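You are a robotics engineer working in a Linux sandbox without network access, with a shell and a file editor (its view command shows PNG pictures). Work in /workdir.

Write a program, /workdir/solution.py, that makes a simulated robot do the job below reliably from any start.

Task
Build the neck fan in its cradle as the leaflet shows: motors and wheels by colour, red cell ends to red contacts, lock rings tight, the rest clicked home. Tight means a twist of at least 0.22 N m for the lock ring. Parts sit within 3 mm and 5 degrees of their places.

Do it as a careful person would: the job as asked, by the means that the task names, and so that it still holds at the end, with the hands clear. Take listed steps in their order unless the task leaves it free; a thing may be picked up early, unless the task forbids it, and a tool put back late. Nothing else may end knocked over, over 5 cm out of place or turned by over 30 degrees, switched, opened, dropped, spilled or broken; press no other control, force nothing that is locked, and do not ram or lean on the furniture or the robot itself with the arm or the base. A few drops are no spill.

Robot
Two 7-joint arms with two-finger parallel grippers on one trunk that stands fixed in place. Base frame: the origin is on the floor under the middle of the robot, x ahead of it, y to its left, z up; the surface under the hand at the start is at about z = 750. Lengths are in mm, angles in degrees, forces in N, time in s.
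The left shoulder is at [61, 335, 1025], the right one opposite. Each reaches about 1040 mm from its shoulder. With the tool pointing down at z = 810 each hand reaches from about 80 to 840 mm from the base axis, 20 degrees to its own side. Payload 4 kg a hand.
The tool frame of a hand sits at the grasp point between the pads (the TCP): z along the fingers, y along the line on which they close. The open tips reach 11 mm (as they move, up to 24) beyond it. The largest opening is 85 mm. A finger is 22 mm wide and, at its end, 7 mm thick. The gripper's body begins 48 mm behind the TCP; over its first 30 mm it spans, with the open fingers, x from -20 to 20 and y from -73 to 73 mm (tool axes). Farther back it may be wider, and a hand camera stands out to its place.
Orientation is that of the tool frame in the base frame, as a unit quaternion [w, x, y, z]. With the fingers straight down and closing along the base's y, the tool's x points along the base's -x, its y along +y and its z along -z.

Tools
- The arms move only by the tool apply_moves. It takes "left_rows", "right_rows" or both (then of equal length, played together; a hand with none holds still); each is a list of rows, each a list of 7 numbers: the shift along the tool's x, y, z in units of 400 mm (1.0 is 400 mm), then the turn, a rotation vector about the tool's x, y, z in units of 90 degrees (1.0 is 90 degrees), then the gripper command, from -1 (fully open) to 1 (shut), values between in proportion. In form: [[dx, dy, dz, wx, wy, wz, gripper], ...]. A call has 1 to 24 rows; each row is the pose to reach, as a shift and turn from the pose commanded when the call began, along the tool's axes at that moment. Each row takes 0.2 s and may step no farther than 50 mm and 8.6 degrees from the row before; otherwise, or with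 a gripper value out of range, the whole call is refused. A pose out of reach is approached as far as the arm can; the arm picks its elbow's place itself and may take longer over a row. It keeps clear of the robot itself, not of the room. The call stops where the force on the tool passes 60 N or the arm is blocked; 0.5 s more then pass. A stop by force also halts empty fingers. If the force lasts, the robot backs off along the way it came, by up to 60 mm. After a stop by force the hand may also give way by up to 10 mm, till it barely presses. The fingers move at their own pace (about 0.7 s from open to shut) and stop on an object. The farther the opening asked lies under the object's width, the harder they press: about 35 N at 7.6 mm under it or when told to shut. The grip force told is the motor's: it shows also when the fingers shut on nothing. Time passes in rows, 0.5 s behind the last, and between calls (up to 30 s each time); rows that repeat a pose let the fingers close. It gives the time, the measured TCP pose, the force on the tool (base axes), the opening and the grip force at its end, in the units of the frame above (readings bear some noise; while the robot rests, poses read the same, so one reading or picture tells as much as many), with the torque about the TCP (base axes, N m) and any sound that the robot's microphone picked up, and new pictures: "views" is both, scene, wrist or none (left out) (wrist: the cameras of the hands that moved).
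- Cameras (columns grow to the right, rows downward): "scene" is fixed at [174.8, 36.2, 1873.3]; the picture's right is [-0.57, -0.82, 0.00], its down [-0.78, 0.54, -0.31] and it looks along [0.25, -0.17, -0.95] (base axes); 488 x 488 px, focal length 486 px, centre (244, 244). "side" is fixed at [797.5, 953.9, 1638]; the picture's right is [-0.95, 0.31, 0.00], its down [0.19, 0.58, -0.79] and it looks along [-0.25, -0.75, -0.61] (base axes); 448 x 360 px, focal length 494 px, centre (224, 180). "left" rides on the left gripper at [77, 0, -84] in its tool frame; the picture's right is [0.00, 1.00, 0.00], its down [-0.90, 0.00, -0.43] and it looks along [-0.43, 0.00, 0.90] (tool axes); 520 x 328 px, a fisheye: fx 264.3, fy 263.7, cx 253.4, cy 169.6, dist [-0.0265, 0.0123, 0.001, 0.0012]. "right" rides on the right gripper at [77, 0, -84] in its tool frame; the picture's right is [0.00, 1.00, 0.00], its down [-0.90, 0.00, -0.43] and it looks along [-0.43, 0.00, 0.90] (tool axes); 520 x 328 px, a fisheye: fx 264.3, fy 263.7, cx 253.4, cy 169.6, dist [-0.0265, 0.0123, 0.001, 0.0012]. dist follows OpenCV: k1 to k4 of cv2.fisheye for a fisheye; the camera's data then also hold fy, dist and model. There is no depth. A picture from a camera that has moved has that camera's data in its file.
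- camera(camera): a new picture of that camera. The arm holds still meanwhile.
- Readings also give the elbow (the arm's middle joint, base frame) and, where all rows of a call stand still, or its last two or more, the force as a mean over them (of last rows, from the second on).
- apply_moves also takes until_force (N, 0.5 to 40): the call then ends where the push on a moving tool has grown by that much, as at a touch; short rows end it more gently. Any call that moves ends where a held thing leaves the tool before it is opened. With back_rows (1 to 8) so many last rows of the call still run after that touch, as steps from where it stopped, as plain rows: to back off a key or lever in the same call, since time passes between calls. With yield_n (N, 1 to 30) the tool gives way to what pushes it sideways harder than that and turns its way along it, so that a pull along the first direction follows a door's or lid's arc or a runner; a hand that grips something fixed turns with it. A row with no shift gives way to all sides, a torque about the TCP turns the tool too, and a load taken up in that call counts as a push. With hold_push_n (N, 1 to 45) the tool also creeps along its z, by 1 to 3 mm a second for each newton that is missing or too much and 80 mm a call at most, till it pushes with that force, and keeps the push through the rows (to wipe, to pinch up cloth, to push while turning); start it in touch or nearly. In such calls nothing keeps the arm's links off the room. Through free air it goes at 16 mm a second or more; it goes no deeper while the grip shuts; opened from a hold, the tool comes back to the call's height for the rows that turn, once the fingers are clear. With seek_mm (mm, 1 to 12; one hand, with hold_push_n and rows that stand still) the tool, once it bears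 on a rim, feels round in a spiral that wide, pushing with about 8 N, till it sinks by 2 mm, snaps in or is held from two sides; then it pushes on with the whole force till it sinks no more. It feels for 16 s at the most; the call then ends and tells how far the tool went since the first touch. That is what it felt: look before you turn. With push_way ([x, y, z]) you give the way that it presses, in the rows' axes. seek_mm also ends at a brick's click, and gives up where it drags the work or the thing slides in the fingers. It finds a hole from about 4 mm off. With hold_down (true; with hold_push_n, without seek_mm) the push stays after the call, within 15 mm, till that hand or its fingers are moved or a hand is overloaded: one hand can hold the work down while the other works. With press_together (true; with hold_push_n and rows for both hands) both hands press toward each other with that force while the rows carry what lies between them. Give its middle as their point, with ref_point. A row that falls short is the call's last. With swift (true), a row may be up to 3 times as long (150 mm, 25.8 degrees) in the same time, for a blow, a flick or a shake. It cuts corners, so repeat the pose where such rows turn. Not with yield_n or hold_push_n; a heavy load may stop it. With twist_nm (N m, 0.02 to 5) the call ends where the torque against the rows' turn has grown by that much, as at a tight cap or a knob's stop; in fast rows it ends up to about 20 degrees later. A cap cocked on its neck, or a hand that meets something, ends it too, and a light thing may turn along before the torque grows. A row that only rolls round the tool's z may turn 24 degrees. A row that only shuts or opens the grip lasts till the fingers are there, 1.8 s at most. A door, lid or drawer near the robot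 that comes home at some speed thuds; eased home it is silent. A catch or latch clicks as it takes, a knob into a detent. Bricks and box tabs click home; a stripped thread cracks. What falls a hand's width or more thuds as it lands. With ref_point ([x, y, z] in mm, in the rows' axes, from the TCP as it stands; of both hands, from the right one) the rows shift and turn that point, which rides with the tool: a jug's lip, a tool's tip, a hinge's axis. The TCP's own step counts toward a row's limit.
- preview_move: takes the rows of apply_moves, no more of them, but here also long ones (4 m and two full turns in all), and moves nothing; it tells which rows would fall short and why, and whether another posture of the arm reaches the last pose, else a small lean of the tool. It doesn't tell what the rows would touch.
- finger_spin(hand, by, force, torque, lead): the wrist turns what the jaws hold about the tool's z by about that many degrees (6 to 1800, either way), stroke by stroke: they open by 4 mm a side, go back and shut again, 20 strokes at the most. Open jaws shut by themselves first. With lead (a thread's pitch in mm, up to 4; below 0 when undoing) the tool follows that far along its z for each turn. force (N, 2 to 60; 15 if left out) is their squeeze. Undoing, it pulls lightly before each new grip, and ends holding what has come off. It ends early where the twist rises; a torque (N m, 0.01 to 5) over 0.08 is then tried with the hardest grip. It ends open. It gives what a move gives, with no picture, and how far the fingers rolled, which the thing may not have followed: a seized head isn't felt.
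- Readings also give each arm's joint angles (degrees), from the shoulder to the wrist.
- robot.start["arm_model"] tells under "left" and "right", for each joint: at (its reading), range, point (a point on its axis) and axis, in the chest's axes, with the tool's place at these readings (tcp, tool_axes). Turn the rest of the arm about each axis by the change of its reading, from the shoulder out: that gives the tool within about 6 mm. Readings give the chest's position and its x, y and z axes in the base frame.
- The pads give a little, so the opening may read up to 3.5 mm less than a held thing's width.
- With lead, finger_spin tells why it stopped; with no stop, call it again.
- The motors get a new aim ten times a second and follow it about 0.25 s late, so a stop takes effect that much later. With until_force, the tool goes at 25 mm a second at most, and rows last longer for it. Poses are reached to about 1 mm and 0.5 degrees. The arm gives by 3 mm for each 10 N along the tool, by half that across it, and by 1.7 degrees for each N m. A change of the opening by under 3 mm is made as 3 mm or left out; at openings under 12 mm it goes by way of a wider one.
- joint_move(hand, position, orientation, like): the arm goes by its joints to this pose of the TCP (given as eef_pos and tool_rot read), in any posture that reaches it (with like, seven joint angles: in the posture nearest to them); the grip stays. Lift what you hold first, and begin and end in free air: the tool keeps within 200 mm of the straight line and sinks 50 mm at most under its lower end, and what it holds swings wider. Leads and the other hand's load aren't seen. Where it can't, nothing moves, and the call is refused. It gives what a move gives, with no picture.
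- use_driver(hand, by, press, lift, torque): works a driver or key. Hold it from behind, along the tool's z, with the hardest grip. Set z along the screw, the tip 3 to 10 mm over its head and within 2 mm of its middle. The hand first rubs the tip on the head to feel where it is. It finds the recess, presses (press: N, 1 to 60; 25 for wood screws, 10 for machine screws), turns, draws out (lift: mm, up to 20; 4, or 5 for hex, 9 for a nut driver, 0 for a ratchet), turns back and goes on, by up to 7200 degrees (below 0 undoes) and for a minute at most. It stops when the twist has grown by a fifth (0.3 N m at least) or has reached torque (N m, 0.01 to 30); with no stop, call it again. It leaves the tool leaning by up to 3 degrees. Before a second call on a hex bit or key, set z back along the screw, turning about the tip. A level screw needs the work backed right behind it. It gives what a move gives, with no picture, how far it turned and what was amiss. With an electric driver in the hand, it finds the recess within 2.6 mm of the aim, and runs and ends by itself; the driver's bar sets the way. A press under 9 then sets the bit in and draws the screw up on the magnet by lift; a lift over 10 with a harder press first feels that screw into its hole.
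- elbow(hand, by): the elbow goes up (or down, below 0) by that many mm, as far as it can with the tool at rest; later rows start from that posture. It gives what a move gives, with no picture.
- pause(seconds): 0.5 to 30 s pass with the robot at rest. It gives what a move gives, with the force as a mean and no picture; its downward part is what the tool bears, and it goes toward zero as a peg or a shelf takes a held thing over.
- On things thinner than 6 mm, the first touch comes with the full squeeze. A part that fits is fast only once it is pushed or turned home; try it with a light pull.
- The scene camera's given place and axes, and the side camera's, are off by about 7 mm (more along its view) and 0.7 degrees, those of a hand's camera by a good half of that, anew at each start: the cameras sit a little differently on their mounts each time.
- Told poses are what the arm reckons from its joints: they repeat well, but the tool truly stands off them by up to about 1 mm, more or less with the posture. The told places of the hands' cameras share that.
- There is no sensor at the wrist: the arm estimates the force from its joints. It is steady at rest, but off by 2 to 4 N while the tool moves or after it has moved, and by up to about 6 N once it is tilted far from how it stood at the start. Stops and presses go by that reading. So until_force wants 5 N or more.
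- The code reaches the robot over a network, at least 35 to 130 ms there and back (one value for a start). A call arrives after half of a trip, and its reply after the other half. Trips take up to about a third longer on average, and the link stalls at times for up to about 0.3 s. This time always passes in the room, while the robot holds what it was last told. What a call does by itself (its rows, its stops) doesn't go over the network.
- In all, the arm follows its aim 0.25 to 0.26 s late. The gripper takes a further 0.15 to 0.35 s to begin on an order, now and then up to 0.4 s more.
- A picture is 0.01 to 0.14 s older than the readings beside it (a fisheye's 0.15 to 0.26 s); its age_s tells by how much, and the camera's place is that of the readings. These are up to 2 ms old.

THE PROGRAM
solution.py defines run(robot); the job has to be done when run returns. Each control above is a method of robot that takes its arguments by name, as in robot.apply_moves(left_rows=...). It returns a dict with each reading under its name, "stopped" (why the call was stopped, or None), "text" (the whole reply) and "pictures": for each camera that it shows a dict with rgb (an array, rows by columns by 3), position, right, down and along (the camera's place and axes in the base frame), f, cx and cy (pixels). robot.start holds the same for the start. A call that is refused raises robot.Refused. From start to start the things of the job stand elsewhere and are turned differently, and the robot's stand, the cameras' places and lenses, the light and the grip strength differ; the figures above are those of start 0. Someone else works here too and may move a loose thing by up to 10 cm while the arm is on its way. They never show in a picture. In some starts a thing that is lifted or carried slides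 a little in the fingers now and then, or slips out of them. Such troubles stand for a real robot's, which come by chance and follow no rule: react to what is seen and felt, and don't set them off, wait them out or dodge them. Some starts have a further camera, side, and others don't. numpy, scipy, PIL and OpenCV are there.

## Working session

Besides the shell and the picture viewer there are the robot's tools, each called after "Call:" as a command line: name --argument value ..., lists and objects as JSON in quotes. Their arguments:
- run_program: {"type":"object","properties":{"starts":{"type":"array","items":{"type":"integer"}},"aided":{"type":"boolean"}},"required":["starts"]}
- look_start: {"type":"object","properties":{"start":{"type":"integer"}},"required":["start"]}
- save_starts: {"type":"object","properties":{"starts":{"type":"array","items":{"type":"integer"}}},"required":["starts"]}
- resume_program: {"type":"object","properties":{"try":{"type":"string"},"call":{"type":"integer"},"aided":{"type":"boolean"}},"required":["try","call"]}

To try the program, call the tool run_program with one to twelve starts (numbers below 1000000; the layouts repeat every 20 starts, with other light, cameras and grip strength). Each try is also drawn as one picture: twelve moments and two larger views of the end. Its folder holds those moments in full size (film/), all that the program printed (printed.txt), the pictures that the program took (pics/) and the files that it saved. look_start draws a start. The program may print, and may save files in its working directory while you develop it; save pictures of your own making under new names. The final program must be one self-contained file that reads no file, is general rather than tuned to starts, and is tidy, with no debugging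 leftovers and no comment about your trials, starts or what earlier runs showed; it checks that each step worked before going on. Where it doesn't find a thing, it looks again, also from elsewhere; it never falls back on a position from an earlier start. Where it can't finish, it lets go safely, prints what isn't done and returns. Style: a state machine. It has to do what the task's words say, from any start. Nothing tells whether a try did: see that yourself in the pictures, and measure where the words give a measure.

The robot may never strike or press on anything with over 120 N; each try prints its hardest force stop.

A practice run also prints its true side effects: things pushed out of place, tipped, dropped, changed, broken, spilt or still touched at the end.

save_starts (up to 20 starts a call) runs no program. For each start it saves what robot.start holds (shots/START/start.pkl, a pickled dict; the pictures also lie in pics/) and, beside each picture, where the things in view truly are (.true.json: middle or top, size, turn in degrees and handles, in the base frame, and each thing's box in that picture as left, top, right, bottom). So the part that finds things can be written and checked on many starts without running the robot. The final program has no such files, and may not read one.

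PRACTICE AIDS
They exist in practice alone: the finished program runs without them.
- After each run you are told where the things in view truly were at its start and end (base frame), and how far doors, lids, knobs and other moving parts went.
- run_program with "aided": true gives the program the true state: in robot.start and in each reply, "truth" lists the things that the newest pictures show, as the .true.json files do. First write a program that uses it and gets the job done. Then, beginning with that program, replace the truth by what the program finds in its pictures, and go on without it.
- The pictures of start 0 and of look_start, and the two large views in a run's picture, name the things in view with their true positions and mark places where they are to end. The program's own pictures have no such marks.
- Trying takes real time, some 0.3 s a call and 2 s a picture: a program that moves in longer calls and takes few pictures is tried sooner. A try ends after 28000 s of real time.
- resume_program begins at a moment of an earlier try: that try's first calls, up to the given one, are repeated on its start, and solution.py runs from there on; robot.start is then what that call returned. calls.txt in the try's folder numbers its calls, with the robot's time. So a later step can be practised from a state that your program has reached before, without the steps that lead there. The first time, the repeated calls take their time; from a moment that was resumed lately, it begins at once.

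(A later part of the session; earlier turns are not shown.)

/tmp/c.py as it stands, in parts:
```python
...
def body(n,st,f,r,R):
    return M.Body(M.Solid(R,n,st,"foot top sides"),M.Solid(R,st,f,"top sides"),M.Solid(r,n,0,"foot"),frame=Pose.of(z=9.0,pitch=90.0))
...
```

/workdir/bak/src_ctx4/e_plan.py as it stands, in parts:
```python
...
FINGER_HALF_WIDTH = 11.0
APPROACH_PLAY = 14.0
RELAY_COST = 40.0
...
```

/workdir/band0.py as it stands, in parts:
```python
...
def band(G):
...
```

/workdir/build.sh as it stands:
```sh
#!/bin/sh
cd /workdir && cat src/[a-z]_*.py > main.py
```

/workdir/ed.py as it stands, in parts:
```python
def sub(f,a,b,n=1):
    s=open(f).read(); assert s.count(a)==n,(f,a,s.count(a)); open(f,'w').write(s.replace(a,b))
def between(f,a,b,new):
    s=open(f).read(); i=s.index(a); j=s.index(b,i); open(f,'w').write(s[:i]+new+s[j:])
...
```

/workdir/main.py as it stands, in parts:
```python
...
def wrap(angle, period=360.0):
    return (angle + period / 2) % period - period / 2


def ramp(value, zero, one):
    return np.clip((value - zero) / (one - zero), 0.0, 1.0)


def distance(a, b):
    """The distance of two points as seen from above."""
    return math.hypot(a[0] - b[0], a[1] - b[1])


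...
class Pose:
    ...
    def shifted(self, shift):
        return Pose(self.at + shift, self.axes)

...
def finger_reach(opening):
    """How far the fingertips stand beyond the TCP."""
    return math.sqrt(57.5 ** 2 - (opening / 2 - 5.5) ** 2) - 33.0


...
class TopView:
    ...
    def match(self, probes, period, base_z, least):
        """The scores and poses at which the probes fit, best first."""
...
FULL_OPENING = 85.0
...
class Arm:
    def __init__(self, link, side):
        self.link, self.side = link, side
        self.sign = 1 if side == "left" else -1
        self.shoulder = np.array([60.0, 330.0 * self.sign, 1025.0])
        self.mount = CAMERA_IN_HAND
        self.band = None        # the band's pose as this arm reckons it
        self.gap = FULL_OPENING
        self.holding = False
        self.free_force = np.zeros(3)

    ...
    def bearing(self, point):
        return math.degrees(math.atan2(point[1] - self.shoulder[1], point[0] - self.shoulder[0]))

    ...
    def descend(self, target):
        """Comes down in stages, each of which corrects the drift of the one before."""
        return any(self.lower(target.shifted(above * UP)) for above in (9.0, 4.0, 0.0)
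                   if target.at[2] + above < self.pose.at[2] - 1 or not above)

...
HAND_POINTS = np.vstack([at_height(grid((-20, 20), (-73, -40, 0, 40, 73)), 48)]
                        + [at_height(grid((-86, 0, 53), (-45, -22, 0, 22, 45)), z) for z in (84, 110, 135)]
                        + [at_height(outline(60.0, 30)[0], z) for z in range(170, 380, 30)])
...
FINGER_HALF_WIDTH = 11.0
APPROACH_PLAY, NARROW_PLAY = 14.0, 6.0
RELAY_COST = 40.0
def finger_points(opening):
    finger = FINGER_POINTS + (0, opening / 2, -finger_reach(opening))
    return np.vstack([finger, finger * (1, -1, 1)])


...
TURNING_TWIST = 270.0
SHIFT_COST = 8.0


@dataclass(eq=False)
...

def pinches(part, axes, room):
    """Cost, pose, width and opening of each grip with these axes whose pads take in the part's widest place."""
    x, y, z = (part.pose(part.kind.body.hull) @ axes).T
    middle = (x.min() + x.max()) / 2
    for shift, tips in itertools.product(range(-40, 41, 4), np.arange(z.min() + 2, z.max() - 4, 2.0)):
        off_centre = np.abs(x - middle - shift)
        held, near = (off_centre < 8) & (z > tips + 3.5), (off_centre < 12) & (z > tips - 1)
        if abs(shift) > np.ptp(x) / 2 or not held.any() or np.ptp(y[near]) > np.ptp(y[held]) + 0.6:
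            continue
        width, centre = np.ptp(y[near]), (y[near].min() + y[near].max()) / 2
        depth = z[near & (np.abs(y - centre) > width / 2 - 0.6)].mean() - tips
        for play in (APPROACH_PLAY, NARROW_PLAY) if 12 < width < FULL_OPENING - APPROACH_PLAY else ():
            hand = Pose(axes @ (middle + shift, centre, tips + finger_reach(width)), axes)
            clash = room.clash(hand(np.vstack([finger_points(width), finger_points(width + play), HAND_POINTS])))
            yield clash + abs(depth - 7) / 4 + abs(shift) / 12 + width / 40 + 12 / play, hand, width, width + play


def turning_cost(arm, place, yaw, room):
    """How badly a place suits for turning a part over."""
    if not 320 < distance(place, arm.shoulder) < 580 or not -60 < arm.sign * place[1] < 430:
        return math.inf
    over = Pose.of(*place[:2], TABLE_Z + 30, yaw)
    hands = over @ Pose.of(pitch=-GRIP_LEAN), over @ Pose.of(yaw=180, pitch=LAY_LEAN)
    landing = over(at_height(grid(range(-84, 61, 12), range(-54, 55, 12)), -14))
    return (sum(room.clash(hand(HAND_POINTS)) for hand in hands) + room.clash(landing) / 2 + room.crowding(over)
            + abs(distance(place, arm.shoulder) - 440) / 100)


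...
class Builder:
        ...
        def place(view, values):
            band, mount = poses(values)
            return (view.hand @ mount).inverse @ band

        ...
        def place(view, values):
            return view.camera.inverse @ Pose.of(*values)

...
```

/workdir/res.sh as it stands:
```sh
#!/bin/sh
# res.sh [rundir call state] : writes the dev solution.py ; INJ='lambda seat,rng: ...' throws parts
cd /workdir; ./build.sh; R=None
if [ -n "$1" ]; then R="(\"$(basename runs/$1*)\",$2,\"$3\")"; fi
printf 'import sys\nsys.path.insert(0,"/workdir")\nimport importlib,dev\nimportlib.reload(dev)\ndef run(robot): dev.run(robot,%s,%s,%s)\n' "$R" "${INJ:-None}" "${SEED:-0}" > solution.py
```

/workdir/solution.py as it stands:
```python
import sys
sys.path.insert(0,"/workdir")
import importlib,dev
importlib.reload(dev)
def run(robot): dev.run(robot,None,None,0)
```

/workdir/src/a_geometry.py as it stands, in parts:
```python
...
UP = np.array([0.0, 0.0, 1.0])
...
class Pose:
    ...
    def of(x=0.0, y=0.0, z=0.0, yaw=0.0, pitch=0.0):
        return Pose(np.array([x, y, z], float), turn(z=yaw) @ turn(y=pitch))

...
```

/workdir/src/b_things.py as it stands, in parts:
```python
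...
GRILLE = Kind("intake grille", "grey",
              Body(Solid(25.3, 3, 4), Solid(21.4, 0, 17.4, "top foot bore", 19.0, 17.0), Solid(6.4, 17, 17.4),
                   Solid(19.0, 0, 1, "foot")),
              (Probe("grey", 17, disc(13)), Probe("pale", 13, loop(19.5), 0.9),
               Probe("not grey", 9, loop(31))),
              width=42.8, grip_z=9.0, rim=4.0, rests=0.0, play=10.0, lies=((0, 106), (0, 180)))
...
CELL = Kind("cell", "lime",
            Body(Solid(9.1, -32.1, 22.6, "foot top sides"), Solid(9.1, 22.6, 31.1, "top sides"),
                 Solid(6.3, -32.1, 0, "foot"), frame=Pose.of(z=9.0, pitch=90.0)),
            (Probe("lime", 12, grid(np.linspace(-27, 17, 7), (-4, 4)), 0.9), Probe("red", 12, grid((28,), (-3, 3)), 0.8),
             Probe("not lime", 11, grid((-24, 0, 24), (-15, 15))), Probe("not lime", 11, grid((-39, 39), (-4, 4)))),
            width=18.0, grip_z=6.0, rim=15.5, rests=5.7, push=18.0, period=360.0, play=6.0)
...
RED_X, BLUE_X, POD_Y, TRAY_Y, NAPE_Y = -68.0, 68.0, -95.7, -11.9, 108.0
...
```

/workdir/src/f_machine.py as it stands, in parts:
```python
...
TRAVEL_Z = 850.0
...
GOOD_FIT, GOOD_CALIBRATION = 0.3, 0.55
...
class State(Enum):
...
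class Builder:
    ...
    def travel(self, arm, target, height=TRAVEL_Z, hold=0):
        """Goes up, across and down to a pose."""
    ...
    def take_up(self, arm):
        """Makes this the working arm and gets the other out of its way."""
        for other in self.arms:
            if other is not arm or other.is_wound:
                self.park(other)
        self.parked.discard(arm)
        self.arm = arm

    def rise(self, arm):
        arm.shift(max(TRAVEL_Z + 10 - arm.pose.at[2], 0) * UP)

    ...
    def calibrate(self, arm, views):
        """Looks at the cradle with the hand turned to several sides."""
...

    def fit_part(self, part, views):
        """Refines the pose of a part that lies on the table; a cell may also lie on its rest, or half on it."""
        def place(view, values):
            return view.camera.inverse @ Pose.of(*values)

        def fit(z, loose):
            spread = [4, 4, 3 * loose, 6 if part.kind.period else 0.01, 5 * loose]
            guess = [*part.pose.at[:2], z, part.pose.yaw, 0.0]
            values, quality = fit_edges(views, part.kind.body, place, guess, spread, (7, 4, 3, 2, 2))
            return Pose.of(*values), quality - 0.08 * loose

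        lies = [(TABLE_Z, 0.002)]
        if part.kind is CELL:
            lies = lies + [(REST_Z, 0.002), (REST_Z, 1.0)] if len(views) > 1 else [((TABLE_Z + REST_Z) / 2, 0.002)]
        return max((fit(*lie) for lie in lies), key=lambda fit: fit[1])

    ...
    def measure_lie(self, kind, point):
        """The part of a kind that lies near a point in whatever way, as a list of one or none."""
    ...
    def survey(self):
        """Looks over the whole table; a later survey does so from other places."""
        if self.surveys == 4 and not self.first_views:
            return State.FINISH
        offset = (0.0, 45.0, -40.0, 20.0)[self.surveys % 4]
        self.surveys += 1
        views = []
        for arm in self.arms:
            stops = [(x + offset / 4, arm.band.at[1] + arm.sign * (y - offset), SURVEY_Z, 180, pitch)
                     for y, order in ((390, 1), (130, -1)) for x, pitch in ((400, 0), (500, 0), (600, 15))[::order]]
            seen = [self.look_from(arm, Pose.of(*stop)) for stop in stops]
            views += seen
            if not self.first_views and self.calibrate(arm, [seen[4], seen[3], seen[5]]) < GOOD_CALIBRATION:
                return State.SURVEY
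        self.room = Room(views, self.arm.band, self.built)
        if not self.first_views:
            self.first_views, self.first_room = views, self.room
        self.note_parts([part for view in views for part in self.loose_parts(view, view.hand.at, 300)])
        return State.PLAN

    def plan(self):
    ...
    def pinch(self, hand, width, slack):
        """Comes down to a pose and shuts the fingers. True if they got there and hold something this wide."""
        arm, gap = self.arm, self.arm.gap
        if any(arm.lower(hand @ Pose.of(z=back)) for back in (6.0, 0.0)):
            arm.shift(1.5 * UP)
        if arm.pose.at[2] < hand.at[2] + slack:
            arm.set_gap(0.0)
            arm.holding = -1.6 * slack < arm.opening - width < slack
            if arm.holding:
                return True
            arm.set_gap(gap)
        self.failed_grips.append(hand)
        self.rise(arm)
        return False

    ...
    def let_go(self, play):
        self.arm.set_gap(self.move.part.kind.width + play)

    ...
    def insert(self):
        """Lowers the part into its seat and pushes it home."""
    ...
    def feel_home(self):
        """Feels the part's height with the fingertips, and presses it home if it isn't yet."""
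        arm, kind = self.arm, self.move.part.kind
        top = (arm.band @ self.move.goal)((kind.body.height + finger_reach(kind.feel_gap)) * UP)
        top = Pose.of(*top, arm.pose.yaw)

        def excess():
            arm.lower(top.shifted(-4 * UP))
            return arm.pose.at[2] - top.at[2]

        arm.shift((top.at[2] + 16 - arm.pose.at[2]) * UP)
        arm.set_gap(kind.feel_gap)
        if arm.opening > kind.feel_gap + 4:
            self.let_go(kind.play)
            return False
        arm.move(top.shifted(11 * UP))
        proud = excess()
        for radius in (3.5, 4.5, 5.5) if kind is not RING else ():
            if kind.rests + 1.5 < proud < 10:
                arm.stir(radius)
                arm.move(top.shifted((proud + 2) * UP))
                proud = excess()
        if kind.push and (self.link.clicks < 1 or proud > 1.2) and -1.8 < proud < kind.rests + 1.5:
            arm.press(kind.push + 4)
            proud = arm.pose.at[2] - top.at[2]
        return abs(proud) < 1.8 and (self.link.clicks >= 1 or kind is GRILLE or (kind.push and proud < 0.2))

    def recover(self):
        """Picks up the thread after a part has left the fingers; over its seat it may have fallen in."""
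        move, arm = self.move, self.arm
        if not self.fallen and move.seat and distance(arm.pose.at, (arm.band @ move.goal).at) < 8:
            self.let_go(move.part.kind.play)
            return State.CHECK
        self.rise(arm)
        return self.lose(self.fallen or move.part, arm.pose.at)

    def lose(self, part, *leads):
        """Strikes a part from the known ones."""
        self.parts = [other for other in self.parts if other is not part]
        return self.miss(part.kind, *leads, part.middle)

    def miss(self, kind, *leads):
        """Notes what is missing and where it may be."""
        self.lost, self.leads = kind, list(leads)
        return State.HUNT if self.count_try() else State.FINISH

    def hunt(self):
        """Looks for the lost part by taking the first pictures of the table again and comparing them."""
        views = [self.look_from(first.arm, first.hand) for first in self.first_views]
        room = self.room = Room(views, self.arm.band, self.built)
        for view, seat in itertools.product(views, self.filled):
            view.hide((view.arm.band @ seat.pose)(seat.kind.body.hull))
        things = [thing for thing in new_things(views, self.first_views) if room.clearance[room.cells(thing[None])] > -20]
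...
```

```bash
cd /workdir; grep -n -m1 -B28 '^recover' runs/039_start63/trace.txt | cut -c1-170; cat drops.py; python drops.py 035 039 | cut -c1-200 | head -50
```

```text
1-locate #0 t=0
2-survey #0 t=0
3-  calib left q 0.86 band [549.54, -129.23, -0.11] mount [0.18, -1.28, 3.58] [-0.33, 0.29, -0.33]
4-     #32 right hand out of reach, approached as far as the arm can: row 1
5-     #49 right hand out of reach, approached as far as the arm can: row 1
6-  calib right q 0.87 band [549.6, -128.56, 0.06] mount [-2.32, -0.15, 5.56] [0.49, 0.03, 0.34]
7-  parts red motor 422,-302 0.98 | blue motor 312,-15 0.99 | red wheel 435,-368 1.00 | blue wheel 325,61 1.00 | intake grille 633,289 1.00 | intake grille 751,-454 1.00 
8-plan #52 t=81
9-==  red motor (red side) right cost 0.50 from [422.0, -302.0, 750.0, -0.0] gy 180.0 goal [-68.0, -96.0, 11.0, 45.0, -0.0]
10-inspect #52 t=81
11-  fit 1 [419.71, -303.1, 750.0, 0.0, 0.0] q 0.80 
12-  fit 1 [419.68, -303.27, 750.0, 0.0, 0.0] q 0.75 
13-  fit 2 [419.71, -303.19, 750.0, 0.0, 0.0] q 0.77 TRUE [420.0, -304.0, 761.0] y-119.0 t0 z[750.0, 771.0]
14-grasp #56 t=95
15-  opening 14.80 held [-0.28, 0.0, -38.4, -180.0, 0.34]
16-carry #59 t=99
17-align #61 t=103
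18-  held fit moved [0.06, -0.06, 0.0] q 0.92 TRUE moved [0.1, 0.8, 0.0] tilt 0
19-  band [549.37, -128.77, 0.07] 
20-insert #62 t=103
21-     #64 stopped in row 1 (right hand): the held thing left the tool; the commanded pose is now the measured one
22:recover #64 t=104
"""natural drops in logs: where, how fast, where the part came to lie"""
import sys,glob,pickle,re,numpy as np,rp
for d in sorted(x for p in sys.argv[1:] for x in glob.glob(f'runs/{p}*')):
    try: T=open(d+'/trace.txt').read().split('\n')
    except Exception: continue
    hits=[(i,int(m[1]),int(m[2])) for i,l in enumerate(T) if (m:=re.match(r' +#(\d+) stopped in row (\d+).*left the tool',l)) and 'THROW' not in T[i-1]]
    if not hits: continue
    s,L=pickle.load(open(d+'/log.pkl','rb'))
    for i,c,row in hits:
        if c>len(L): continue
        kind=[l for l in T[:i] if l.startswith('==')][-1][4:22]; st=[l for l in T[:i] if re.match(r'\w+ #',l)][-1].split()[0]
        kw=L[c-1][1]; side='left' if 'left_rows' in kw else 'right'; rows=np.array(kw.get(side+'_rows',[[0]*7])); a=np.array(L[c-2][3][side+'_eef_pos']); b=np.array(L[c-1][3][side+'_eef_pos'])
        nxt=[m for l in T[i:i+40] if (m:=re.search(r'lie at.*TRUE (\[.*?\]) y\S+ t(\d+)',l))]
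        print(d[5:],kind,st,f'row {row}/{len(rows)} step {np.linalg.norm(rows[0,:3])*400:.0f}',a.round(),'->',b.round(),*(nxt[0].groups() if nxt else ()))
035_start50 switch board (nape carry row 5/14 step 30 [538. 408. 850.] -> [543. 278. 851.] [539.0, 331.0, 764.0] 0
035_start52 lock ring (blue si check row 1/1 step 2 [ 619. -126.  818.] -> [ 618. -125.  817.] [618.0, -125.0, 787.0] 0
035_start54 cell (red side) ri carry row 2/2 step 32 [649.  95. 782.] -> [649.  96. 847.] [653.0, 101.0, 759.0] 15
035_start56 cell (red side) ri carry row 5/13 step 24 [ 594. -155.  845.] -> [544. -58. 845.] [560.0, -87.0, 759.0] 89
035_start56 cell (red side) ri rescue row 5/6 step 36 [546. -92. 865.] -> [407. -25. 864.] [595.0, 286.0, 763.0] 0
035_start57 blue wheel (blue s carry row 9/12 step 42 [370. 107. 848.] -> [ 591. -144.  846.] [531.0, -94.0, 769.0] 180
035_start57 switch board (nape carry row 5/8 step 33 [458. 170. 851.] -> [546.  35. 850.] [505.0, 83.0, 764.0] 0
039_start61 blue wheel (blue s carry row 20/23 step 18 [386. 212. 840.] -> [604. -58. 840.] [587.0, -35.0, 777.0] 28
039_start61 blue wheel (blue s rescue row 13/13 step 17 [587. -31. 866.] -> [376. -18. 865.] [412.0, -1.0, 761.0] 0
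039_start61 cell (red side) le rescue row 5/5 step 15 [ 492. -138.  775.] -> [ 493. -139.  844.] [482.0, 8.0, 772.0] 6
039_start63 red motor (red sid insert row 1/1 step 5 [ 481. -225.  823.] -> [ 481. -225.  824.]
```

```bash
cd /workdir; cat > seq.py <<'E'
"""sequence of heights in insert/check per kind"""
import glob,re,sys,json
kind=sys.argv[1]; rows=[]
for d in sorted(x for p in sys.argv[2:] for x in glob.glob(f'runs/{p}*')):
    try: T=open(d+'/trace.txt').read().split('\n')
    except Exception: continue
    cur=None;st=None;n=0
    for l in T+['== end']:
        if l.startswith('=='):
            if cur and len(cur)>1 and n<4: rows.append(' '.join(cur)); n+=1
            cur=[d[5:].replace('start','')] if kind in l.split(' cost')[0] and 'RELAY' not in l else None
        m=re.match(r'(\w+) #',l)
        if m:
            st=m[1]
            if cur is not None and st in('check','hunt','recover','set_down'): cur.append({'check':'|','hunt':'HUNT','recover':'DROP','set_down':'BACK'}[st])
        if cur is None or st not in('insert','check','screw'): continue
        m=re.match(r'    (touch|pushed) (\[.*?\])',l)
        if m: cur.append(('t' if m[1]=='touch' else 'P')+f"{json.loads(m[2])[2]:.1f}"+('*' if m[1]=='pushed' and not l.endswith('clicks 0') else ''))
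        if l.startswith('    stir'): cur.append('s')
        if l.startswith('    seek'): cur.append('k')
print('\n'.join(rows))
E
python seq.py wheel 035 037 039 | cut -c1-110 | awk '{printf "%s ;  ", $0} NR%2==0{print ""}'; echo; for k in motor cell "arm cover" board "switch cover"; do echo "-- $k without click:"; python seq.py "$k" 03 | grep -v '\*' | cut -c1-100 | head -12; done
```

```text
035_45 t1.5 | t1.4 P-0.0* ;  035_45 t1.3 | t1.5 P0.2* ;  
035_47 t1.6 | t1.4 P-0.1* ;  035_47 t1.4 | t1.4 P0.2* ;  
035_50 t1.2 | t1.2 P-0.2* ;  035_50 t1.3 | t1.4 P0.1* ;  
035_51 t1.3 | t1.0 P-0.3* ;  035_51 t1.6 | t0.9 P-0.4* ;  
035_52 t1.2 | t1.4 P0.2* ;  035_52 t1.5 | t1.4 P-0.0* ;  
035_53 t1.5 | t1.0 P-0.4* ;  035_53 t1.3 | t0.8 P-0.6* ;  
035_54 t1.2 | t0.9 P-0.3* ;  035_54 t1.4 | P-0.5* ;  
035_55 t1.1 | t0.8 P-0.7* ;  035_55 t1.3 | t1.0 P-0.6* ;  
035_56 t1.3 | t0.8 P-0.7* ;  035_56 t1.5 | t1.2 P-0.1* ;  
035_57 t1.1 | t0.7 P-0.7* ;  035_57 HUNT HUNT HUNT ;  
035_57 t1.1 | t0.6 P-0.9* ;  037_1023 t1.1 | t1.0 P-0.4* ;  
037_1023 t1.2 | t1.0 P-0.2* ;  037_21 t1.1 | t0.4 P-0.9* ;  
037_21 t2.1 | t1.0 P-0.6* ;  037_30 t1.1 | t1.1 P-0.3* ;  
037_30 t1.3 | t1.1 P-0.4* ;  037_35 t4.4 | t0.9 P-0.6* ;  
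037_35 t6.3 | t0.9 P-0.4* ;  037_38 t1.5 | t0.7 P-0.9* ;  
037_38 t1.3 | t0.6 P-0.8* ;  037_43 t1.0 | t0.5 P-0.8* ;  
037_43 t1.4 | t0.4 P-1.1* ;  037_56 t1.3 | t0.6 P-0.6* ;  
037_56 t1.3 | t1.2 P-0.1* ;  037_58 DROP HUNT HUNT HUNT ;  
037_58 t1.5 | t0.8 P-0.4* ;  037_58 t1.4 | t1.1 P-0.2* ;  
037_59 t1.4 | t0.8 P-0.6* ;  037_59 t1.3 | t1.2 P-0.2* ;  
039_60 t1.5 | t1.4 P-0.3* ;  039_60 t1.3 | t1.2 P-0.0* ;  
039_61 t1.5 | t1.1 P-0.2* ;  039_61 DROP HUNT DROP HUNT ;  
039_61 t1.4 | t1.0 P-0.0* ;  039_62 t0.9 | t0.9 P-0.6* ;  
039_62 | t0.9 P-0.4* ;  039_63 t14.1 BACK ;  
039_63 t11.7 BACK ;  039_63 t13.3 BACK ;  
039_63 t12.9 BACK ;  039_64 t1.2 | t1.0 P-0.6* ;  
039_64 t1.3 | t1.1 P-0.3* ;  039_65 t1.3 | t1.0 P-0.4* ;  
039_65 t1.2 | t1.0 P-0.1* ;  039_66 t1.4 | t0.6 P-0.4* ;  
039_66 t1.2 | t0.7 P-0.5* ;  039_67 t1.2 | t2.5 P0.9* ;  
039_67 t6.2 | t3.5 s t3.2 s t3.5 s t3.6 HUNT HUNT ;  039_67 t2.3 | t3.7 s t3.7 s t3.7 s t3.6 HUNT HUNT ;  
039_67 t1.8 | t3.6 s t3.5 s t3.5 s t3.5 HUNT HUNT ;  039_68 t1.1 | t0.9 P-0.3* ;  
039_68 t1.5 | t1.0 P-0.4* ;  039_69 t1.1 | t1.0 P-0.6* ;  
039_69 t1.3 | t1.2 P-0.2* ;  
-- motor without click:
030_44 HUNT
030_47 HUNT HUNT
035_50 HUNT
037_21 t-0.3 |
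039_62 HUNT
039_63 DROP | P-1.9
-- cell without click:
030_40 |
030_40 |
030_41 | HUNT HUNT
030_41 |
030_42 |
030_42 HUNT
030_42 | t1.0
030_43 |
030_43 HUNT HUNT HUNT HUNT HUNT HUNT HUNT HUNT HUNT HUNT
030_44 |
030_46 | t0.4
030_46 | t0.7
-- arm cover without click:
037_43 DROP HUNT HUNT
037_43 DROP HUNT
037_56 BACK
037_58 DROP HUNT HUNT HUNT
-- board without click:
035_50 HUNT
035_57 HUNT
037_43 DROP HUNT HUNT HUNT
037_56 DROP HUNT HUNT HUNT HUNT
-- switch cover without click:
030_42 BACK
035_50 t5.3 P5.6 k BACK
037_1023 DROP HUNT
037_30 DROP HUNT HUNT HUNT
```

```bash
cd /workdir; cat > noclick.py <<'E'
import glob,re,sys,collections
tot=collections.Counter()
for d in sorted(x for p in sys.argv[1:] for x in glob.glob(f'runs/{p}*')):
    try: T=open(d+'/trace.txt').read().split('\n')
    except Exception: continue
    st=None;cl=0;head=''
    for l in T:
        if l.startswith('=='): head=l[4:].split(' cost')[0]
        m=re.match(r'(\w+) #',l)
        if m:
            if st=='check' and m[1]=='plan':
                k=head.split(' (')[0]; tot[k,cl]+=1
                if cl<1 and 'grille' not in k and 'ring' not in k: print(d,head,l)
            st=m[1]
            if st=='grasp': cl=0
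        if 'heard' in l: cl+=l.count('snap')+l.count('click')
print(sorted(tot.items()))
E
python noclick.py 030 031 032 033 034 035 036 037 038 039; sed -n '/^==  blue wheel/,+32p' runs/039_start67/trace.txt | head -36 | cut -c1-130; grep calib runs/039_start67/trace.txt
```

```text
runs/039_start63 red motor (red side) right plan #79 t=118
[(('arm cover', 1), 64), (('blue motor', 1), 38), (('blue wheel', 1), 35), (('cell', 1), 65), (('intake grille', 0), 70), (('lock ring', 0), 68), (('red motor', 0), 1), (('red motor', 1), 37), (('red wheel', 1), 37), (('switch board', 1), 32), (('switch cover', 1), 31)]
==  blue wheel (blue side) right cost 3.76 from [358.0, 85.0, 750.0, -0.0] gy 240.0 goal [68.0, -96.0, 17.0, -90.0, -0.0]
inspect #175 t=215
  fit 1 [360.71, 84.72, 750.0, -0.0, -0.0] q 0.74 
  fit 1 [360.99, 84.62, 750.0, -0.0, -0.0] q 0.70 
  fit 2 [360.89, 84.66, 750.0, -0.0, -0.0] q 0.72 TRUE [359.0, 85.0, 761.0] y175.0 t0 z[750.0, 772.0]
grasp #179 t=220
  opening 23.50 held [0.46, 0.0, -36.8, 120.0, 0.01]
carry #182 t=223
align #185 t=232
  held fit moved [-0.14, 0.34, 0.0] q 0.73 TRUE moved [1.3, -0.3, -0.2] tilt 1
  band [550.55, -130.32, -0.13] 
insert #186 t=232
    descended err [-0.07, 0.14, -0.2]
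    touch [-0.05, -0.29, 6.21]
check #193 t=239
    touch [0.26, -0.33, 3.46]
    stir 3.50
    touch [-0.84, -0.23, 3.16]
    stir 4.50
    touch [-0.94, -1.23, 3.46]
    stir 5.50
    touch [-0.64, -1.03, 3.56]
hunt #215 t=271
  leads [[618.0, -226.0], [361.0, 85.0]]
identify #242 t=303
  lie at [618.0, -226.0] 3 floors [750.0, 758.0, 766.0, 774.0, 790.0] -> [619.2, -226.3, 789.2] tilt 2 q 0.81 col 1.00 TRUE [618.0
rescue #248 t=313
  pinch True width 23.73 opening 23.50 at [619.0, -227.0, 814.0, 145.0, -0.0] tilt 1 risk 0.00
  way right cost 11.60 grip [619.0, -227.0, 814.0, 145.0, -0.0] release [350.0, 38.0, 750.0, -128.0, -0.0] tilt 0
    touch [349.9, 37.9, 787.8]
hunt #264 t=368
  leads [[350.0, 38.0]]
identify #291 t=400
==  blue wheel (blue side) right cost 3.36 from [350.0, 38.0, 750.0, 1.0] gy 225.0 goal [68.0, -96.0, 17.0, -75.0, -0.0]
inspect #298 t=412
  fit 1 [350.28, 38.1, 750.0, 0.52, -0.0] q 0.81 
  calib left q 0.79 band [548.81, -128.92, 0.04] mount [-3.41, -0.83, 1.96] [-0.07, -0.25, 0.08]
  calib right q 0.77 band [551.56, -130.02, -0.11] mount [-0.47, 2.42, -1.16] [-0.08, -0.34, 0.16]
```

```bash
cd /workdir; cp -r src bak/src_ctx6; cat > /tmp/e1.py <<'E'
import sys; sys.path.insert(0,'/workdir')
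from ed import *
sub(D,'''        self.band = None        # the band's pose as this arm reckons it
''','''        self.band = None        # the band's pose as this arm reckons it
        self.bias = 0.0         # by how much it reckons its fingertips too high
''')
sub(F,'''    def fit_part(self, part, views):''','''    def gauge(self, arm):
        """Feels for the cradle's plate between the band's arms, to learn how the arm errs in height."""
        spot = arm.band((0.0, TRAY_Y - 20, finger_reach(0.0)))
        tips_down = Pose.of(*spot, arm.bearing(spot) + 180)
        arm.gap = 0.0
        self.travel(arm, tips_down.shifted(50 * UP))
        if arm.descend(tips_down.shifted(-5 * UP)) and abs(arm.pose.at[2] - spot[2]) < 4:
            arm.bias = arm.pose.at[2] - spot[2]
        self.rise(arm)

    def fit_part(self, part, views):''')
sub(F,'''            if not self.first_views and self.calibrate(arm, [seen[4], seen[3], seen[5]]) < GOOD_CALIBRATION:
                return State.SURVEY
''','''            if not self.first_views:
                if self.calibrate(arm, [seen[4], seen[3], seen[5]]) < GOOD_CALIBRATION:
                    return State.SURVEY
                self.gauge(arm)
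''')
sub(F,'''        arm, gap = self.arm, self.arm.gap
        if any(''','''        arm, gap, hand = self.arm, self.arm.gap, hand.shifted(self.arm.bias * UP)
        if any(''')
sub(F,'''(kind.body.height + finger_reach(kind.feel_gap)) * UP)''','''(kind.body.height + finger_reach(kind.feel_gap) + arm.bias) * UP)''')
sub(F,'''(self.link.clicks >= 1 or kind is GRILLE or (kind.push and proud < 0.2))''','''(self.link.clicks >= 1 or kind is GRILLE)''')
between(F,'''    def recover(self):''','''    def lose(self''','''    def recover(self):
        """Picks up the thread after a part has left the fingers; over its seat it may have fallen in."""
        move, arm, hand = self.move, self.arm, self.arm.pose
        if not self.fallen and move.seat and distance(hand.at, (arm.band @ move.goal).at) < 8:
            self.let_go(move.part.kind.play)
            if self.link.clicks >= 1:
                return State.CHECK
            if self.lies_in_seat():
                self.take_up(arm)
                self.travel(arm, Pose.of(*hand.at[:2], TRAVEL_Z, hand.yaw))
                return State.CHECK
        self.rise(self.arm)
        return self.lose(self.fallen or move.part, hand.at)

    def lies_in_seat(self):
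        """Looks whether the part lies squarely in its seat, so that it only wants pressing home."""
        kind, seat = self.move.part.kind, self.arm.band @ self.move.goal
        for seen in self.measure_lie(kind, seat.at[:2]):
            pose = seat.inverse @ seen.pose
            level = abs(pose.pitch if kind is CELL else pose.tilt) < 12
            square = not kind.period or abs(wrap(pose.yaw, kind.period)) < 8
            return level and square and np.linalg.norm(seen.middle - seat(kind.body.height / 2 * UP)) < kind.rests + 5
        return False

''')
E
cat ed.py; python /tmp/e1.py; sed -n '/def recover/,/def miss/p' src/f_machine.py | tail -12; cat calls.py | head -20; python calls.py 039_start63 61 66 | cut -c1-160
```

```text
def sub(f,a,b,n=1):
    s=open(f).read(); assert s.count(a)==n,(f,a,s.count(a)); open(f,'w').write(s.replace(a,b))
def between(f,a,b,new):
    s=open(f).read(); i=s.index(a); j=s.index(b,i); open(f,'w').write(s[:i]+new+s[j:])
A,B,C,D,P,F=['/workdir/src/'+x for x in ('a_geometry.py','b_things.py','c_vision.py','d_arm.py','e_plan.py','f_machine.py')]
            pose = seat.inverse @ seen.pose
            level = abs(pose.pitch if kind is CELL else pose.tilt) < 12
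            square = not kind.period or abs(wrap(pose.yaw, kind.period)) < 8
            return level and square and np.linalg.norm(seen.middle - seat(kind.body.height / 2 * UP)) < kind.rests + 5
        return False

    def lose(self, part, *leads):
        """Strikes a part from the known ones."""
        self.parts = [other for other in self.parts if other is not part]
        return self.miss(part.kind, *leads, part.middle)

    def miss(self, kind, *leads):
import sys,pickle,glob
d=glob.glob('/workdir/runs/'+sys.argv[1]+'*')[0]; s,L=pickle.load(open(d+'/log.pkl','rb')); base=int(sys.argv[4]) if len(sys.argv)>4 else 0
for i in range(int(sys.argv[2]),int(sys.argv[3])+1):
    c,kw,r,rd=L[i-1-base][:4]; side='left' if 'left_rows' in kw or 'left' in (kw.get('hand'),kw.get('camera')) else 'right'
    print(i,c[:6],side[0],*[f"{k[:5]}={len(v) if isinstance(v,list) else v}" for k,v in kw.items() if k not in('views','hand','camera')],rd[side+'_eef_pos'],'o',rd[side+'_opening'],'g',rd[side+'_grip_force'],'F',rd[side+'_contact_force'],(r.get('stopped') or '')[:45],*[l for l in r['text'].split('\n') if l.startswith('heard')])
61 apply_ r right=11 [481.3, -224.7, 836.8] o 14.8 g 34.2 F [-0.6, 1.2, 1.4] 
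62 camera r [481.3, -224.7, 836.8] o 14.8 g 34.2 F [-0.6, 1.2, 1.4] 
63 apply_ r right=1 until=7.0 [480.8, -224.7, 823.3] o 6.0 g 1.9 F [-2.0, 1.0, 1.2] 
64 apply_ r right=1 until=7.0 [480.8, -224.7, 823.5] o 0.0 g 28.1 F [-1.7, 1.4, 1.5] stopped in row 1 (right hand): the held thing
65 apply_ r right=1 [480.9, -224.7, 823.5] o 20.8 g 0.0 F [-1.6, 1.4, 1.5] 
66 apply_ r right=1 [480.4, -224.5, 830.3] o 20.8 g 0.2 F [-2.2, 1.8, -0.8] 
```

```bash
cd /workdir; ./res.sh 039_start63 64 recover; python -c "import main"
```

```text
(no output)
```

Call:
resume_program --try "039_start63" --call 64 --aided true

```text
start 63: the program ran to its end; ended at 781 s after 353 calls; force stops 0; side effects: none; picture: runs/040_start63/film.png
truly, at the start (base frame, mm): intake grille middle [752.0, -456.0, 759.0], turned -176.0 degrees; intake grille middle [633.0, 289.0, 759.0], turned 3.0 degrees; red motor middle [420.0, -304.0, 761.0], turned -119.0 degrees; blue motor middle [311.0, -16.0, 761.0], turned -74.0 degrees; red blower wheel middle [435.0, -367.0, 761.0], turned -19.0 degrees; blue blower wheel middle [324.0, 61.0, 761.0], turned -58.0 degrees; lock ring middle [482.0, -456.0, 758.0], turned 134.0 degrees; lock ring middle [529.0, 169.0, 758.0], turned 175.0 degrees; battery cell middle [571.0, -410.0, 761.0], turned -163.0 degrees; battery cell middle [471.0, 44.0, 759.0], turned 74.0 degrees; arm cover middle [770.0, -339.0, 759.0], turned 7.0 degrees; arm cover middle [336.0, -136.0, 759.0], turned -36.0 degrees; switch board middle [627.0, 156.0, 764.0], turned -77.0 degrees; switch cover middle [380.0, -482.0, 759.0], turned -162.0 degrees; cell rest middle [557.0, -362.0, 754.0], turned -23.0 degrees; cell rest middle [560.0, 65.0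, 754.0], turned 0.0 degrees
truly, at the end (base frame, mm): intake grille middle [752.0, -456.0, 759.0], turned -176.0 degrees; intake grille middle [633.0, 289.0, 759.0], turned 3.0 degrees; red motor middle [483.0, -228.0, 780.0], turned -122.0 degrees; blue motor middle [311.0, -16.0, 761.0], turned -74.0 degrees; red blower wheel middle [435.0, -367.0, 761.0], turned -19.0 degrees; blue blower wheel middle [324.0, 61.0, 761.0], turned -58.0 degrees; lock ring middle [482.0, -456.0, 758.0], turned 134.0 degrees; lock ring middle [529.0, 169.0, 758.0], turned 175.0 degrees; battery cell middle [571.0, -410.0, 761.0], turned -163.0 degrees; battery cell middle [471.0, 44.0, 759.0], turned 74.0 degrees; arm cover middle [770.0, -339.0, 759.0], turned 7.0 degrees; arm cover middle [336.0, -136.0, 759.0], turned -36.0 degrees; switch board middle [627.0, 156.0, 764.0], turned -77.0 degrees; switch cover middle [380.0, -482.0, 759.0], turned -162.0 degrees; cell rest middle [557.0, -362.0, 754.0], turned -23.0 degrees; cell rest middle [560.0, 65.0, 754.0], turned 0.0 degrees
Not done: red motor (red side), blue motor (blue side), red wheel (red side), blue wheel (blue side), intake grille (red side), intake grille (blue side), lock ring (red side), lock ring (blue side), cell (red side), cell (blue side), arm cover (red side), arm cover (blue side), switch board (nape), switch cover (nape)
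```

```bash
cd /workdir; head -40 runs/040_start63/trace.txt | cut -c1-190; ls runs/040_start63/pics | head -8; cat mos.py | head -20; cat lastv.py | head
```

```text
recover #64 t=104
  lie at [481.0, -225.0] 3 floors [750.0, 758.0, 766.0, 774.0, 790.0] -> [483.9, -227.9, 779.4] tilt 79 q 0.69 col 0.48 TRUE [484.0, -229.0, 780.0] y-119.0 t75 z[765.0, 795.0]
hunt #73 t=126
  leads [[483.0, -226.0], [420.0, -303.0]]
identify #100 t=157
  lie at [483.0, -226.0] 3 floors [750.0, 758.0, 766.0, 774.0] -> [483.9, -228.2, 779.2] tilt 80 q 0.70 col 0.47 TRUE [484.0, -229.0, 780.0] y-119.0 t75 z[765.0, 795.0]
rescue #106 t=166
    touch [483.9, -221.7, 811.8]
  pinch False width 20.80 opening 34.80 at [484.0, -222.0, 804.0, -140.0, -0.0] tilt 10 risk 9.01
identify #115 t=185
  lie at [484.0, -228.0] 3 floors [750.0, 758.0, 766.0, 774.0] -> [484.3, -227.8, 779.6] tilt 81 q 0.69 col 0.45 TRUE [485.0, -229.0, 780.0] y-119.0 t75 z[765.0, 795.0]
rescue #121 t=193
    touch [474.8, -231.0, 812.8]
  pinch False width 17.47 opening 23.70 at [477.0, -229.0, 801.0, 134.0, -0.0] tilt 15 risk 8.22
identify #129 t=214
  lie at [484.0, -228.0] 3 floors [750.0, 758.0, 766.0, 774.0] -> [484.5, -227.6, 779.5] tilt 80 q 0.71 col 0.40 TRUE [485.0, -228.0, 780.0] y-119.0 t75 z[765.0, 795.0]
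rescue #135 t=221
    touch [488.1, -219.4, 808.5]
  pinch False width 17.45 opening 23.10 at [486.0, -221.0, 801.0, 127.0, -0.0] tilt 15 risk 8.37
identify #144 t=242
  lie at [484.0, -228.0] 3 floors [750.0, 758.0, 766.0, 774.0] -> [484.2, -227.7, 779.3] tilt 80 q 0.76 col 0.50 TRUE [485.0, -228.0, 780.0] y-119.0 t75 z[765.0, 795.0]
rescue #150 t=249
    touch [467.3, -208.0, 811.7]
  pinch False width 17.45 opening 24.10 at [472.0, -213.0, 798.0, 130.0, 35.0] tilt 35 risk 8.00
identify #160 t=277
     #168 right hand out of reach, approached as far as the arm can: row 1
  lie at [484.0, -228.0] 3 floors [750.0, 758.0, 766.0, 774.0] -> [483.8, -227.4, 779.5] tilt 77 q 0.77 col 0.38 TRUE [483.0, -228.0, 780.0] y-120.0 t76 z[765.0, 795.0]
rescue #169 t=292
    touch [461.4, -234.8, 810.3]
  pinch False width 20.82 opening 34.80 at [472.0, -231.0, 802.0, -137.0, 34.0] tilt 37 risk 8.48
identify #183 t=318
  lie at [484.0, -227.0] 3 floors [750.0, 758.0, 766.0, 774.0] -> [483.7, -228.3, 779.1] tilt 79 q 0.75 col 0.50 TRUE [484.0, -229.0, 780.0] y-119.0 t75 z[765.0, 795.0]
rescue #189 t=326
    touch [493.3, -240.1, 810.5]
  pinch False width 17.43 opening 23.70 at [489.0, -235.0, 801.0, 129.0, -35.0] tilt 35 risk 8.22
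identify #197 t=346
  lie at [484.0, -228.0] 3 floors [750.0, 758.0, 766.0, 774.0] -> [484.3, -227.9, 779.9] tilt 81 q 0.69 col 0.49 TRUE [484.0, -229.0, 780.0] y-120.0 t76 z[765.0, 795.0]
rescue #203 t=354
    touch [484.2, -222.4, 811.4]
  pinch False width 20.80 opening 35.20 at [485.0, -222.0, 805.0, -140.0, -0.0] tilt 9 risk 16.96
084_right.json
084_right.png
086_right.json
086_right.png
088_right.json
088_right.png
095_left.json
095_left.png
import sys,cv2,numpy as np,glob
# mos.py out cols scale files...
out,cols,sc=sys.argv[1],int(sys.argv[2]),float(sys.argv[3])
crop=None; fs=sys.argv[4:]
if fs[0].startswith('crop='): crop=[int(x) for x in fs[0][5:].split(',')]; fs=fs[1:]
ims=[]
for f in fs:
    im=cv2.imread(f)
    if crop: im=im[crop[1]:crop[3],crop[0]:crop[2]]
    im=cv2.resize(im,None,fx=sc,fy=sc,interpolation=cv2.INTER_CUBIC if sc>1 else cv2.INTER_AREA)
    cv2.putText(im,f.split('/')[-1][:-4],(3,12),0,0.45,(0,255,255),1)
    ims.append(im)
H=max(i.shape[0] for i in ims);W=max(i.shape[1] for i in ims)
rows=-(-len(ims)//cols)
M=np.zeros((rows*H,cols*W,3),np.uint8)
for k,i in enumerate(ims): M[k//cols*H:k//cols*H+i.shape[0],k%cols*W:k%cols*W+i.shape[1]]=i
cv2.imwrite(out,M)
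# lastv.py out run:state:nth ... : pictures taken in that state (nth occurrence, negative from the end)
import sys,pickle,cv2,numpy as np,glob
rows=[]
for a in sys.argv[2:]:
    run,c0,n=a.split(':'); s,L=pickle.load(open(glob.glob(f'runs/{run}*')[0]+'/log.pkl','rb')); ims=[]
    for i in range(int(c0),len(L)):
        if L[i][0]=='camera':
            im=list(L[i][2]['pictures'].values())[0]['rgb'][...,::-1].copy(); cv2.putText(im,f'{run} {i+1}',(3,14),0,.5,(0,255,255)); ims.append(im)
            if len(ims)==int(n): break
    rows+=ims
```

```bash
cd /workdir; python mos.py v/a.png 3 3 crop=170,60,340,220 runs/040_start63/pics/084_right.png runs/040_start63/pics/086_right.png runs/040_start63/pics/088_right.png
```

```text
(no output)
```

View /workdir/v/a.png

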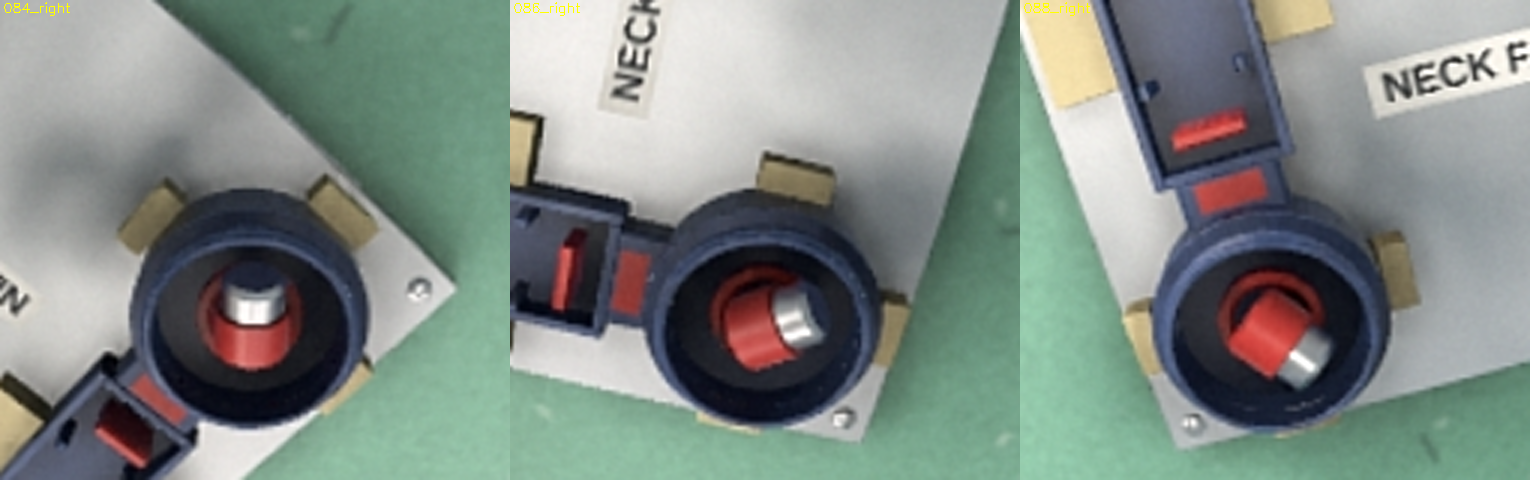

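```bash
cd /workdir; cat > /tmp/e2.py <<'E'
import sys; sys.path.insert(0,'/workdir')
from ed import *
between(P,'def pinches(','def turning_cost(','''def pinches(part, axes, room):
    """Cost, pose, width and opening of each grip with these axes; the best take in the part's widest place."""
    x, y, z = (part.pose(part.kind.body.hull) @ axes).T
    middle = (x.min() + x.max()) / 2
    shifts = [shift for shift in (-2, 2, *range(-40, 41, 4)) if abs(shift) < np.ptp(x) / 2]
    for shift, tips in itertools.product(shifts, np.arange(z.min() + 2, z.max() - 4, 2.0)):
        off_centre = np.abs(x - middle - shift)
        held, near = (off_centre < 8) & (z > tips + 3.5), (off_centre < 12) & (z > tips - 1)
        if not held.any() or (taper := np.ptp(y[near]) - np.ptp(y[held])) > MOST_TAPER:
            continue
        width, centre = np.ptp(y[near]), (y[near].min() + y[near].max()) / 2
        depth = z[near & (np.abs(y - centre) > width / 2 - 0.6)].mean() - tips
        hand = Pose(axes @ (middle + shift, centre, tips + finger_reach(width)), axes)
        cost = 4 * ramp(taper, 0.6, 2.0) + taper / 2 + abs(depth - 7) / 4 + abs(shift) / 12 + width / 40
        for play in (APPROACH_PLAY, 6.0, 3.5) if 12 < width < FULL_OPENING - APPROACH_PLAY else ():
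            clash = room.clash(hand(np.vstack([finger_points(width), finger_points(width + play), HAND_POINTS])))
            yield cost + clash + 12 / play, hand, width, width + play
            if not clash:
                break


''')
sub(P,'APPROACH_PLAY, NARROW_PLAY = 14.0, 6.0','APPROACH_PLAY = 14.0')
sub(P,'SHIFT_COST = 8.0\n','SHIFT_COST = 8.0\nMOST_TAPER = 5.0        # by how much a part may narrow over the first few millimetres of the pads\n')
E
python /tmp/e2.py; ./build.sh; grep -n NARROW main.py; cat t_resc.py | head -40; cat rp.py
```

```text
"""cache of identify looks from runs (resc.pkl) and offline test of measure_lie / rescue"""
import sys,glob,pickle,os,re,time,numpy as np,rp,main as M
from main import Pose
def strip(e):
    c,kw,r,rd,st=e; return (c,kw,r,{k:v for k,v in rd.items() if k!='pictures'},st)
def cache(pats):
    out=pickle.load(open('resc.pkl','rb')) if os.path.exists('resc.pkl') else []
    for d in sorted(x for p in pats for x in glob.glob(f'runs/{p}*')):
        s,L=pickle.load(open(d+'/log.pkl','rb')); seen=set(); call=0
        for l in open(d+'/trace.txt'):
            m=re.match(r'(\w+) #(\d+)',l)
            if m: call=int(m[2])
            m=re.match(r'  lie at \[([-\d.]+), ([-\d.]+)\] (\d)',l)
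            if not m: continue
            p=np.array([float(m[1]),float(m[2])]); cs=[i for i in rp.cams(L,'identify') if i>call][:int(m[3])]; call=cs[-1]
            st=L[cs[0]-1][4]; key=(st['kind'],*(p/8).round())
            if key in seen: continue
            seen.add(key); hs=[i for i in rp.cams(L,'hunt') if i<cs[0]][-12:]
            on=M.within(M.PLATE.size,*Pose(*st['band']).inverse((*p,0))[:2],45)
            out.append(dict(run=d[5:],kind=st['kind'],point=p,close=[strip(L[i-1]) for i in cs],hunt=[strip(L[i-1]) for i in hs] if on else None,filled=st['filled']))
    pickle.dump(out,open('resc.pkl','wb'))
def builder(x):
    class R: start={}
    b=M.Builder(R); b.filled=[s for st in M.STEPS for s in st if str(s) in x['filled']]
    H=[rp.view(x['hunt'],i+1) for i in range(12)] if x['hunt'] else [rp.view(x['close'],1)]
    b.room=M.Room(H,H[-1].arm.band,b.built); V=[rp.view(x['close'],i+1) for i in range(len(x['close']))]
    b.look_round=lambda p:V
    for a in b.arms: a.band=H[-1].arm.band
    return b,V
if __name__=='__main__':
    if sys.argv[1]=='cache': cache(sys.argv[2:]); sys.exit()
    S=pickle.load(open('resc.pkl','rb')); only=[int(a) for a in sys.argv[2:]]; ims=[]
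    for n,x in enumerate(S):
        if (only and n not in only) or (sys.argv[1]=='plate' and not x['hunt']) or (sys.argv[1] not in('plate','all') and sys.argv[1] not in x['kind']): continue
        b,V=builder(x); k=rp.K[x['kind']]; t0=time.time(); fl=M.fit_lie; got=[]
        M.fit_lie=lambda *a:got.append(fl(*a)) or got[0]; r=b.measure_lie(k,x['point']); M.fit_lie=fl
        pose,q=got[0]; t=rp.true(V[0],k.name,pose.at); e=pose((0,0,k.body.height/2))-t['centre']; there=M.distance(t['centre'],x['point'])<25
        print(n,x['run'][-2:],k.name[:9],'t%d>%d'%(t['tilt'],pose.tilt),np.abs(e).max().round(1) if there else 'FALSE','q%.2f c%.2f %.0fs'%(q,M.colour_share(k,V,pose),time.time()-t0),'take' if r else '-',end='')
        if r and x['hunt'] and there:
            t0=time.time(); b.room.leave_out(r[0]); W=sorted((w for a in b.arms for f in (M.turnings,M.shifts) for w in f(a,r[0],b.room)),key=lambda w:w.cost)
"""offline helpers: rebuild views from a run's log, draw overlays"""
import sys,pickle,glob,os,numpy as np,cv2
sys.path.insert(0,'/workdir')
import main as M
from main import Pose
np.set_printoptions(precision=2,suppress=True,linewidth=150)
K={k.name:k for k in M.KINDS}
NM={'red wheel':'red blower wheel','blue wheel':'blue blower wheel','cell':'battery cell'}
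def load(n):
    d=glob.glob('/workdir/runs/%03d_*'%n); return pickle.load(open(d[0]+'/log.pkl','rb'))
class L:
    def __init__(s,rd): s.readings=rd
def view(LOG,i):
    """i = 1-based call number of a camera call"""
    c,kw,r,rd,st=LOG[i-1]; arm=M.Arm(L(rd),kw['camera']); arm.mount=Pose(*st['mount']); arm.band=Pose(*st['band'])
    v=M.View(arm,r['pictures'][arm.side]); v.st=st; v.rgb=r['pictures'][arm.side]['rgb']
    t=r.get('truth'); v.truth=(t['things'] if isinstance(t,dict) else t) or st['truth']; return v
def cams(LOG,state=None,kind=None):
    return [i+1 for i,e in enumerate(LOG) if e[0]=='camera' and e[4] and (state is None or e[4]['state']==state) and (kind is None or e[4]['kind']==kind)]
def true(v,name,p):
    c=[t for t in v.truth if t['name']==NM.get(name,name)]
    return min(c,key=lambda t:np.linalg.norm(np.array(t['centre'])-p)) if c else None
def overlay(v,body,poses,size=170,scale=3,label=''):
    cols=[(0,255,255),(255,0,255),(0,0,255)]
    c=v.project(poses[0]((0,0,min(body.height,20)/2))); x0,y0=(c-size/2).round().astype(int)
    im=cv2.warpAffine(np.ascontiguousarray(v.rgb[...,::-1]),np.array([[scale,0,-x0*scale],[0,scale,-y0*scale]],float),(size*scale,size*scale),flags=cv2.INTER_CUBIC)
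    for p,col in zip(poses,cols):
        pts,_=body.edges(p.inverse(v.camera.at)); px=v.project(p(pts)); px=px[v.shows(px)]
        for q in (px-(x0,y0))*scale: cv2.circle(im,tuple(q.round().astype(int)),1,col,-1)
    cv2.putText(im,label,(3,14),0,0.5,(0,255,255),1); return im
def sheet(ims,cols,out):
    H=max(i.shape[0] for i in ims);W=max(i.shape[1] for i in ims); S=np.zeros((-(-len(ims)//cols)*H,cols*W,3),np.uint8)
    for k,i in enumerate(ims): S[k//cols*H:k//cols*H+i.shape[0],k%cols*W:k%cols*W+i.shape[1]]=i
    cv2.imwrite('/workdir/v/'+out,S)
def relog(n):
    """replays a run's replies through the present program, to add snapshots"""
    import dev; start,LOG=load(n); it=iter(LOG)
    class R:
        class Refused(Exception): pass
        def __getattr__(s,name): return lambda **k: next(it)[2]
    r=R(); r.start=start; os.chdir(glob.glob('/workdir/runs/%03d_*'%n)[0]); dev.run(r)
```

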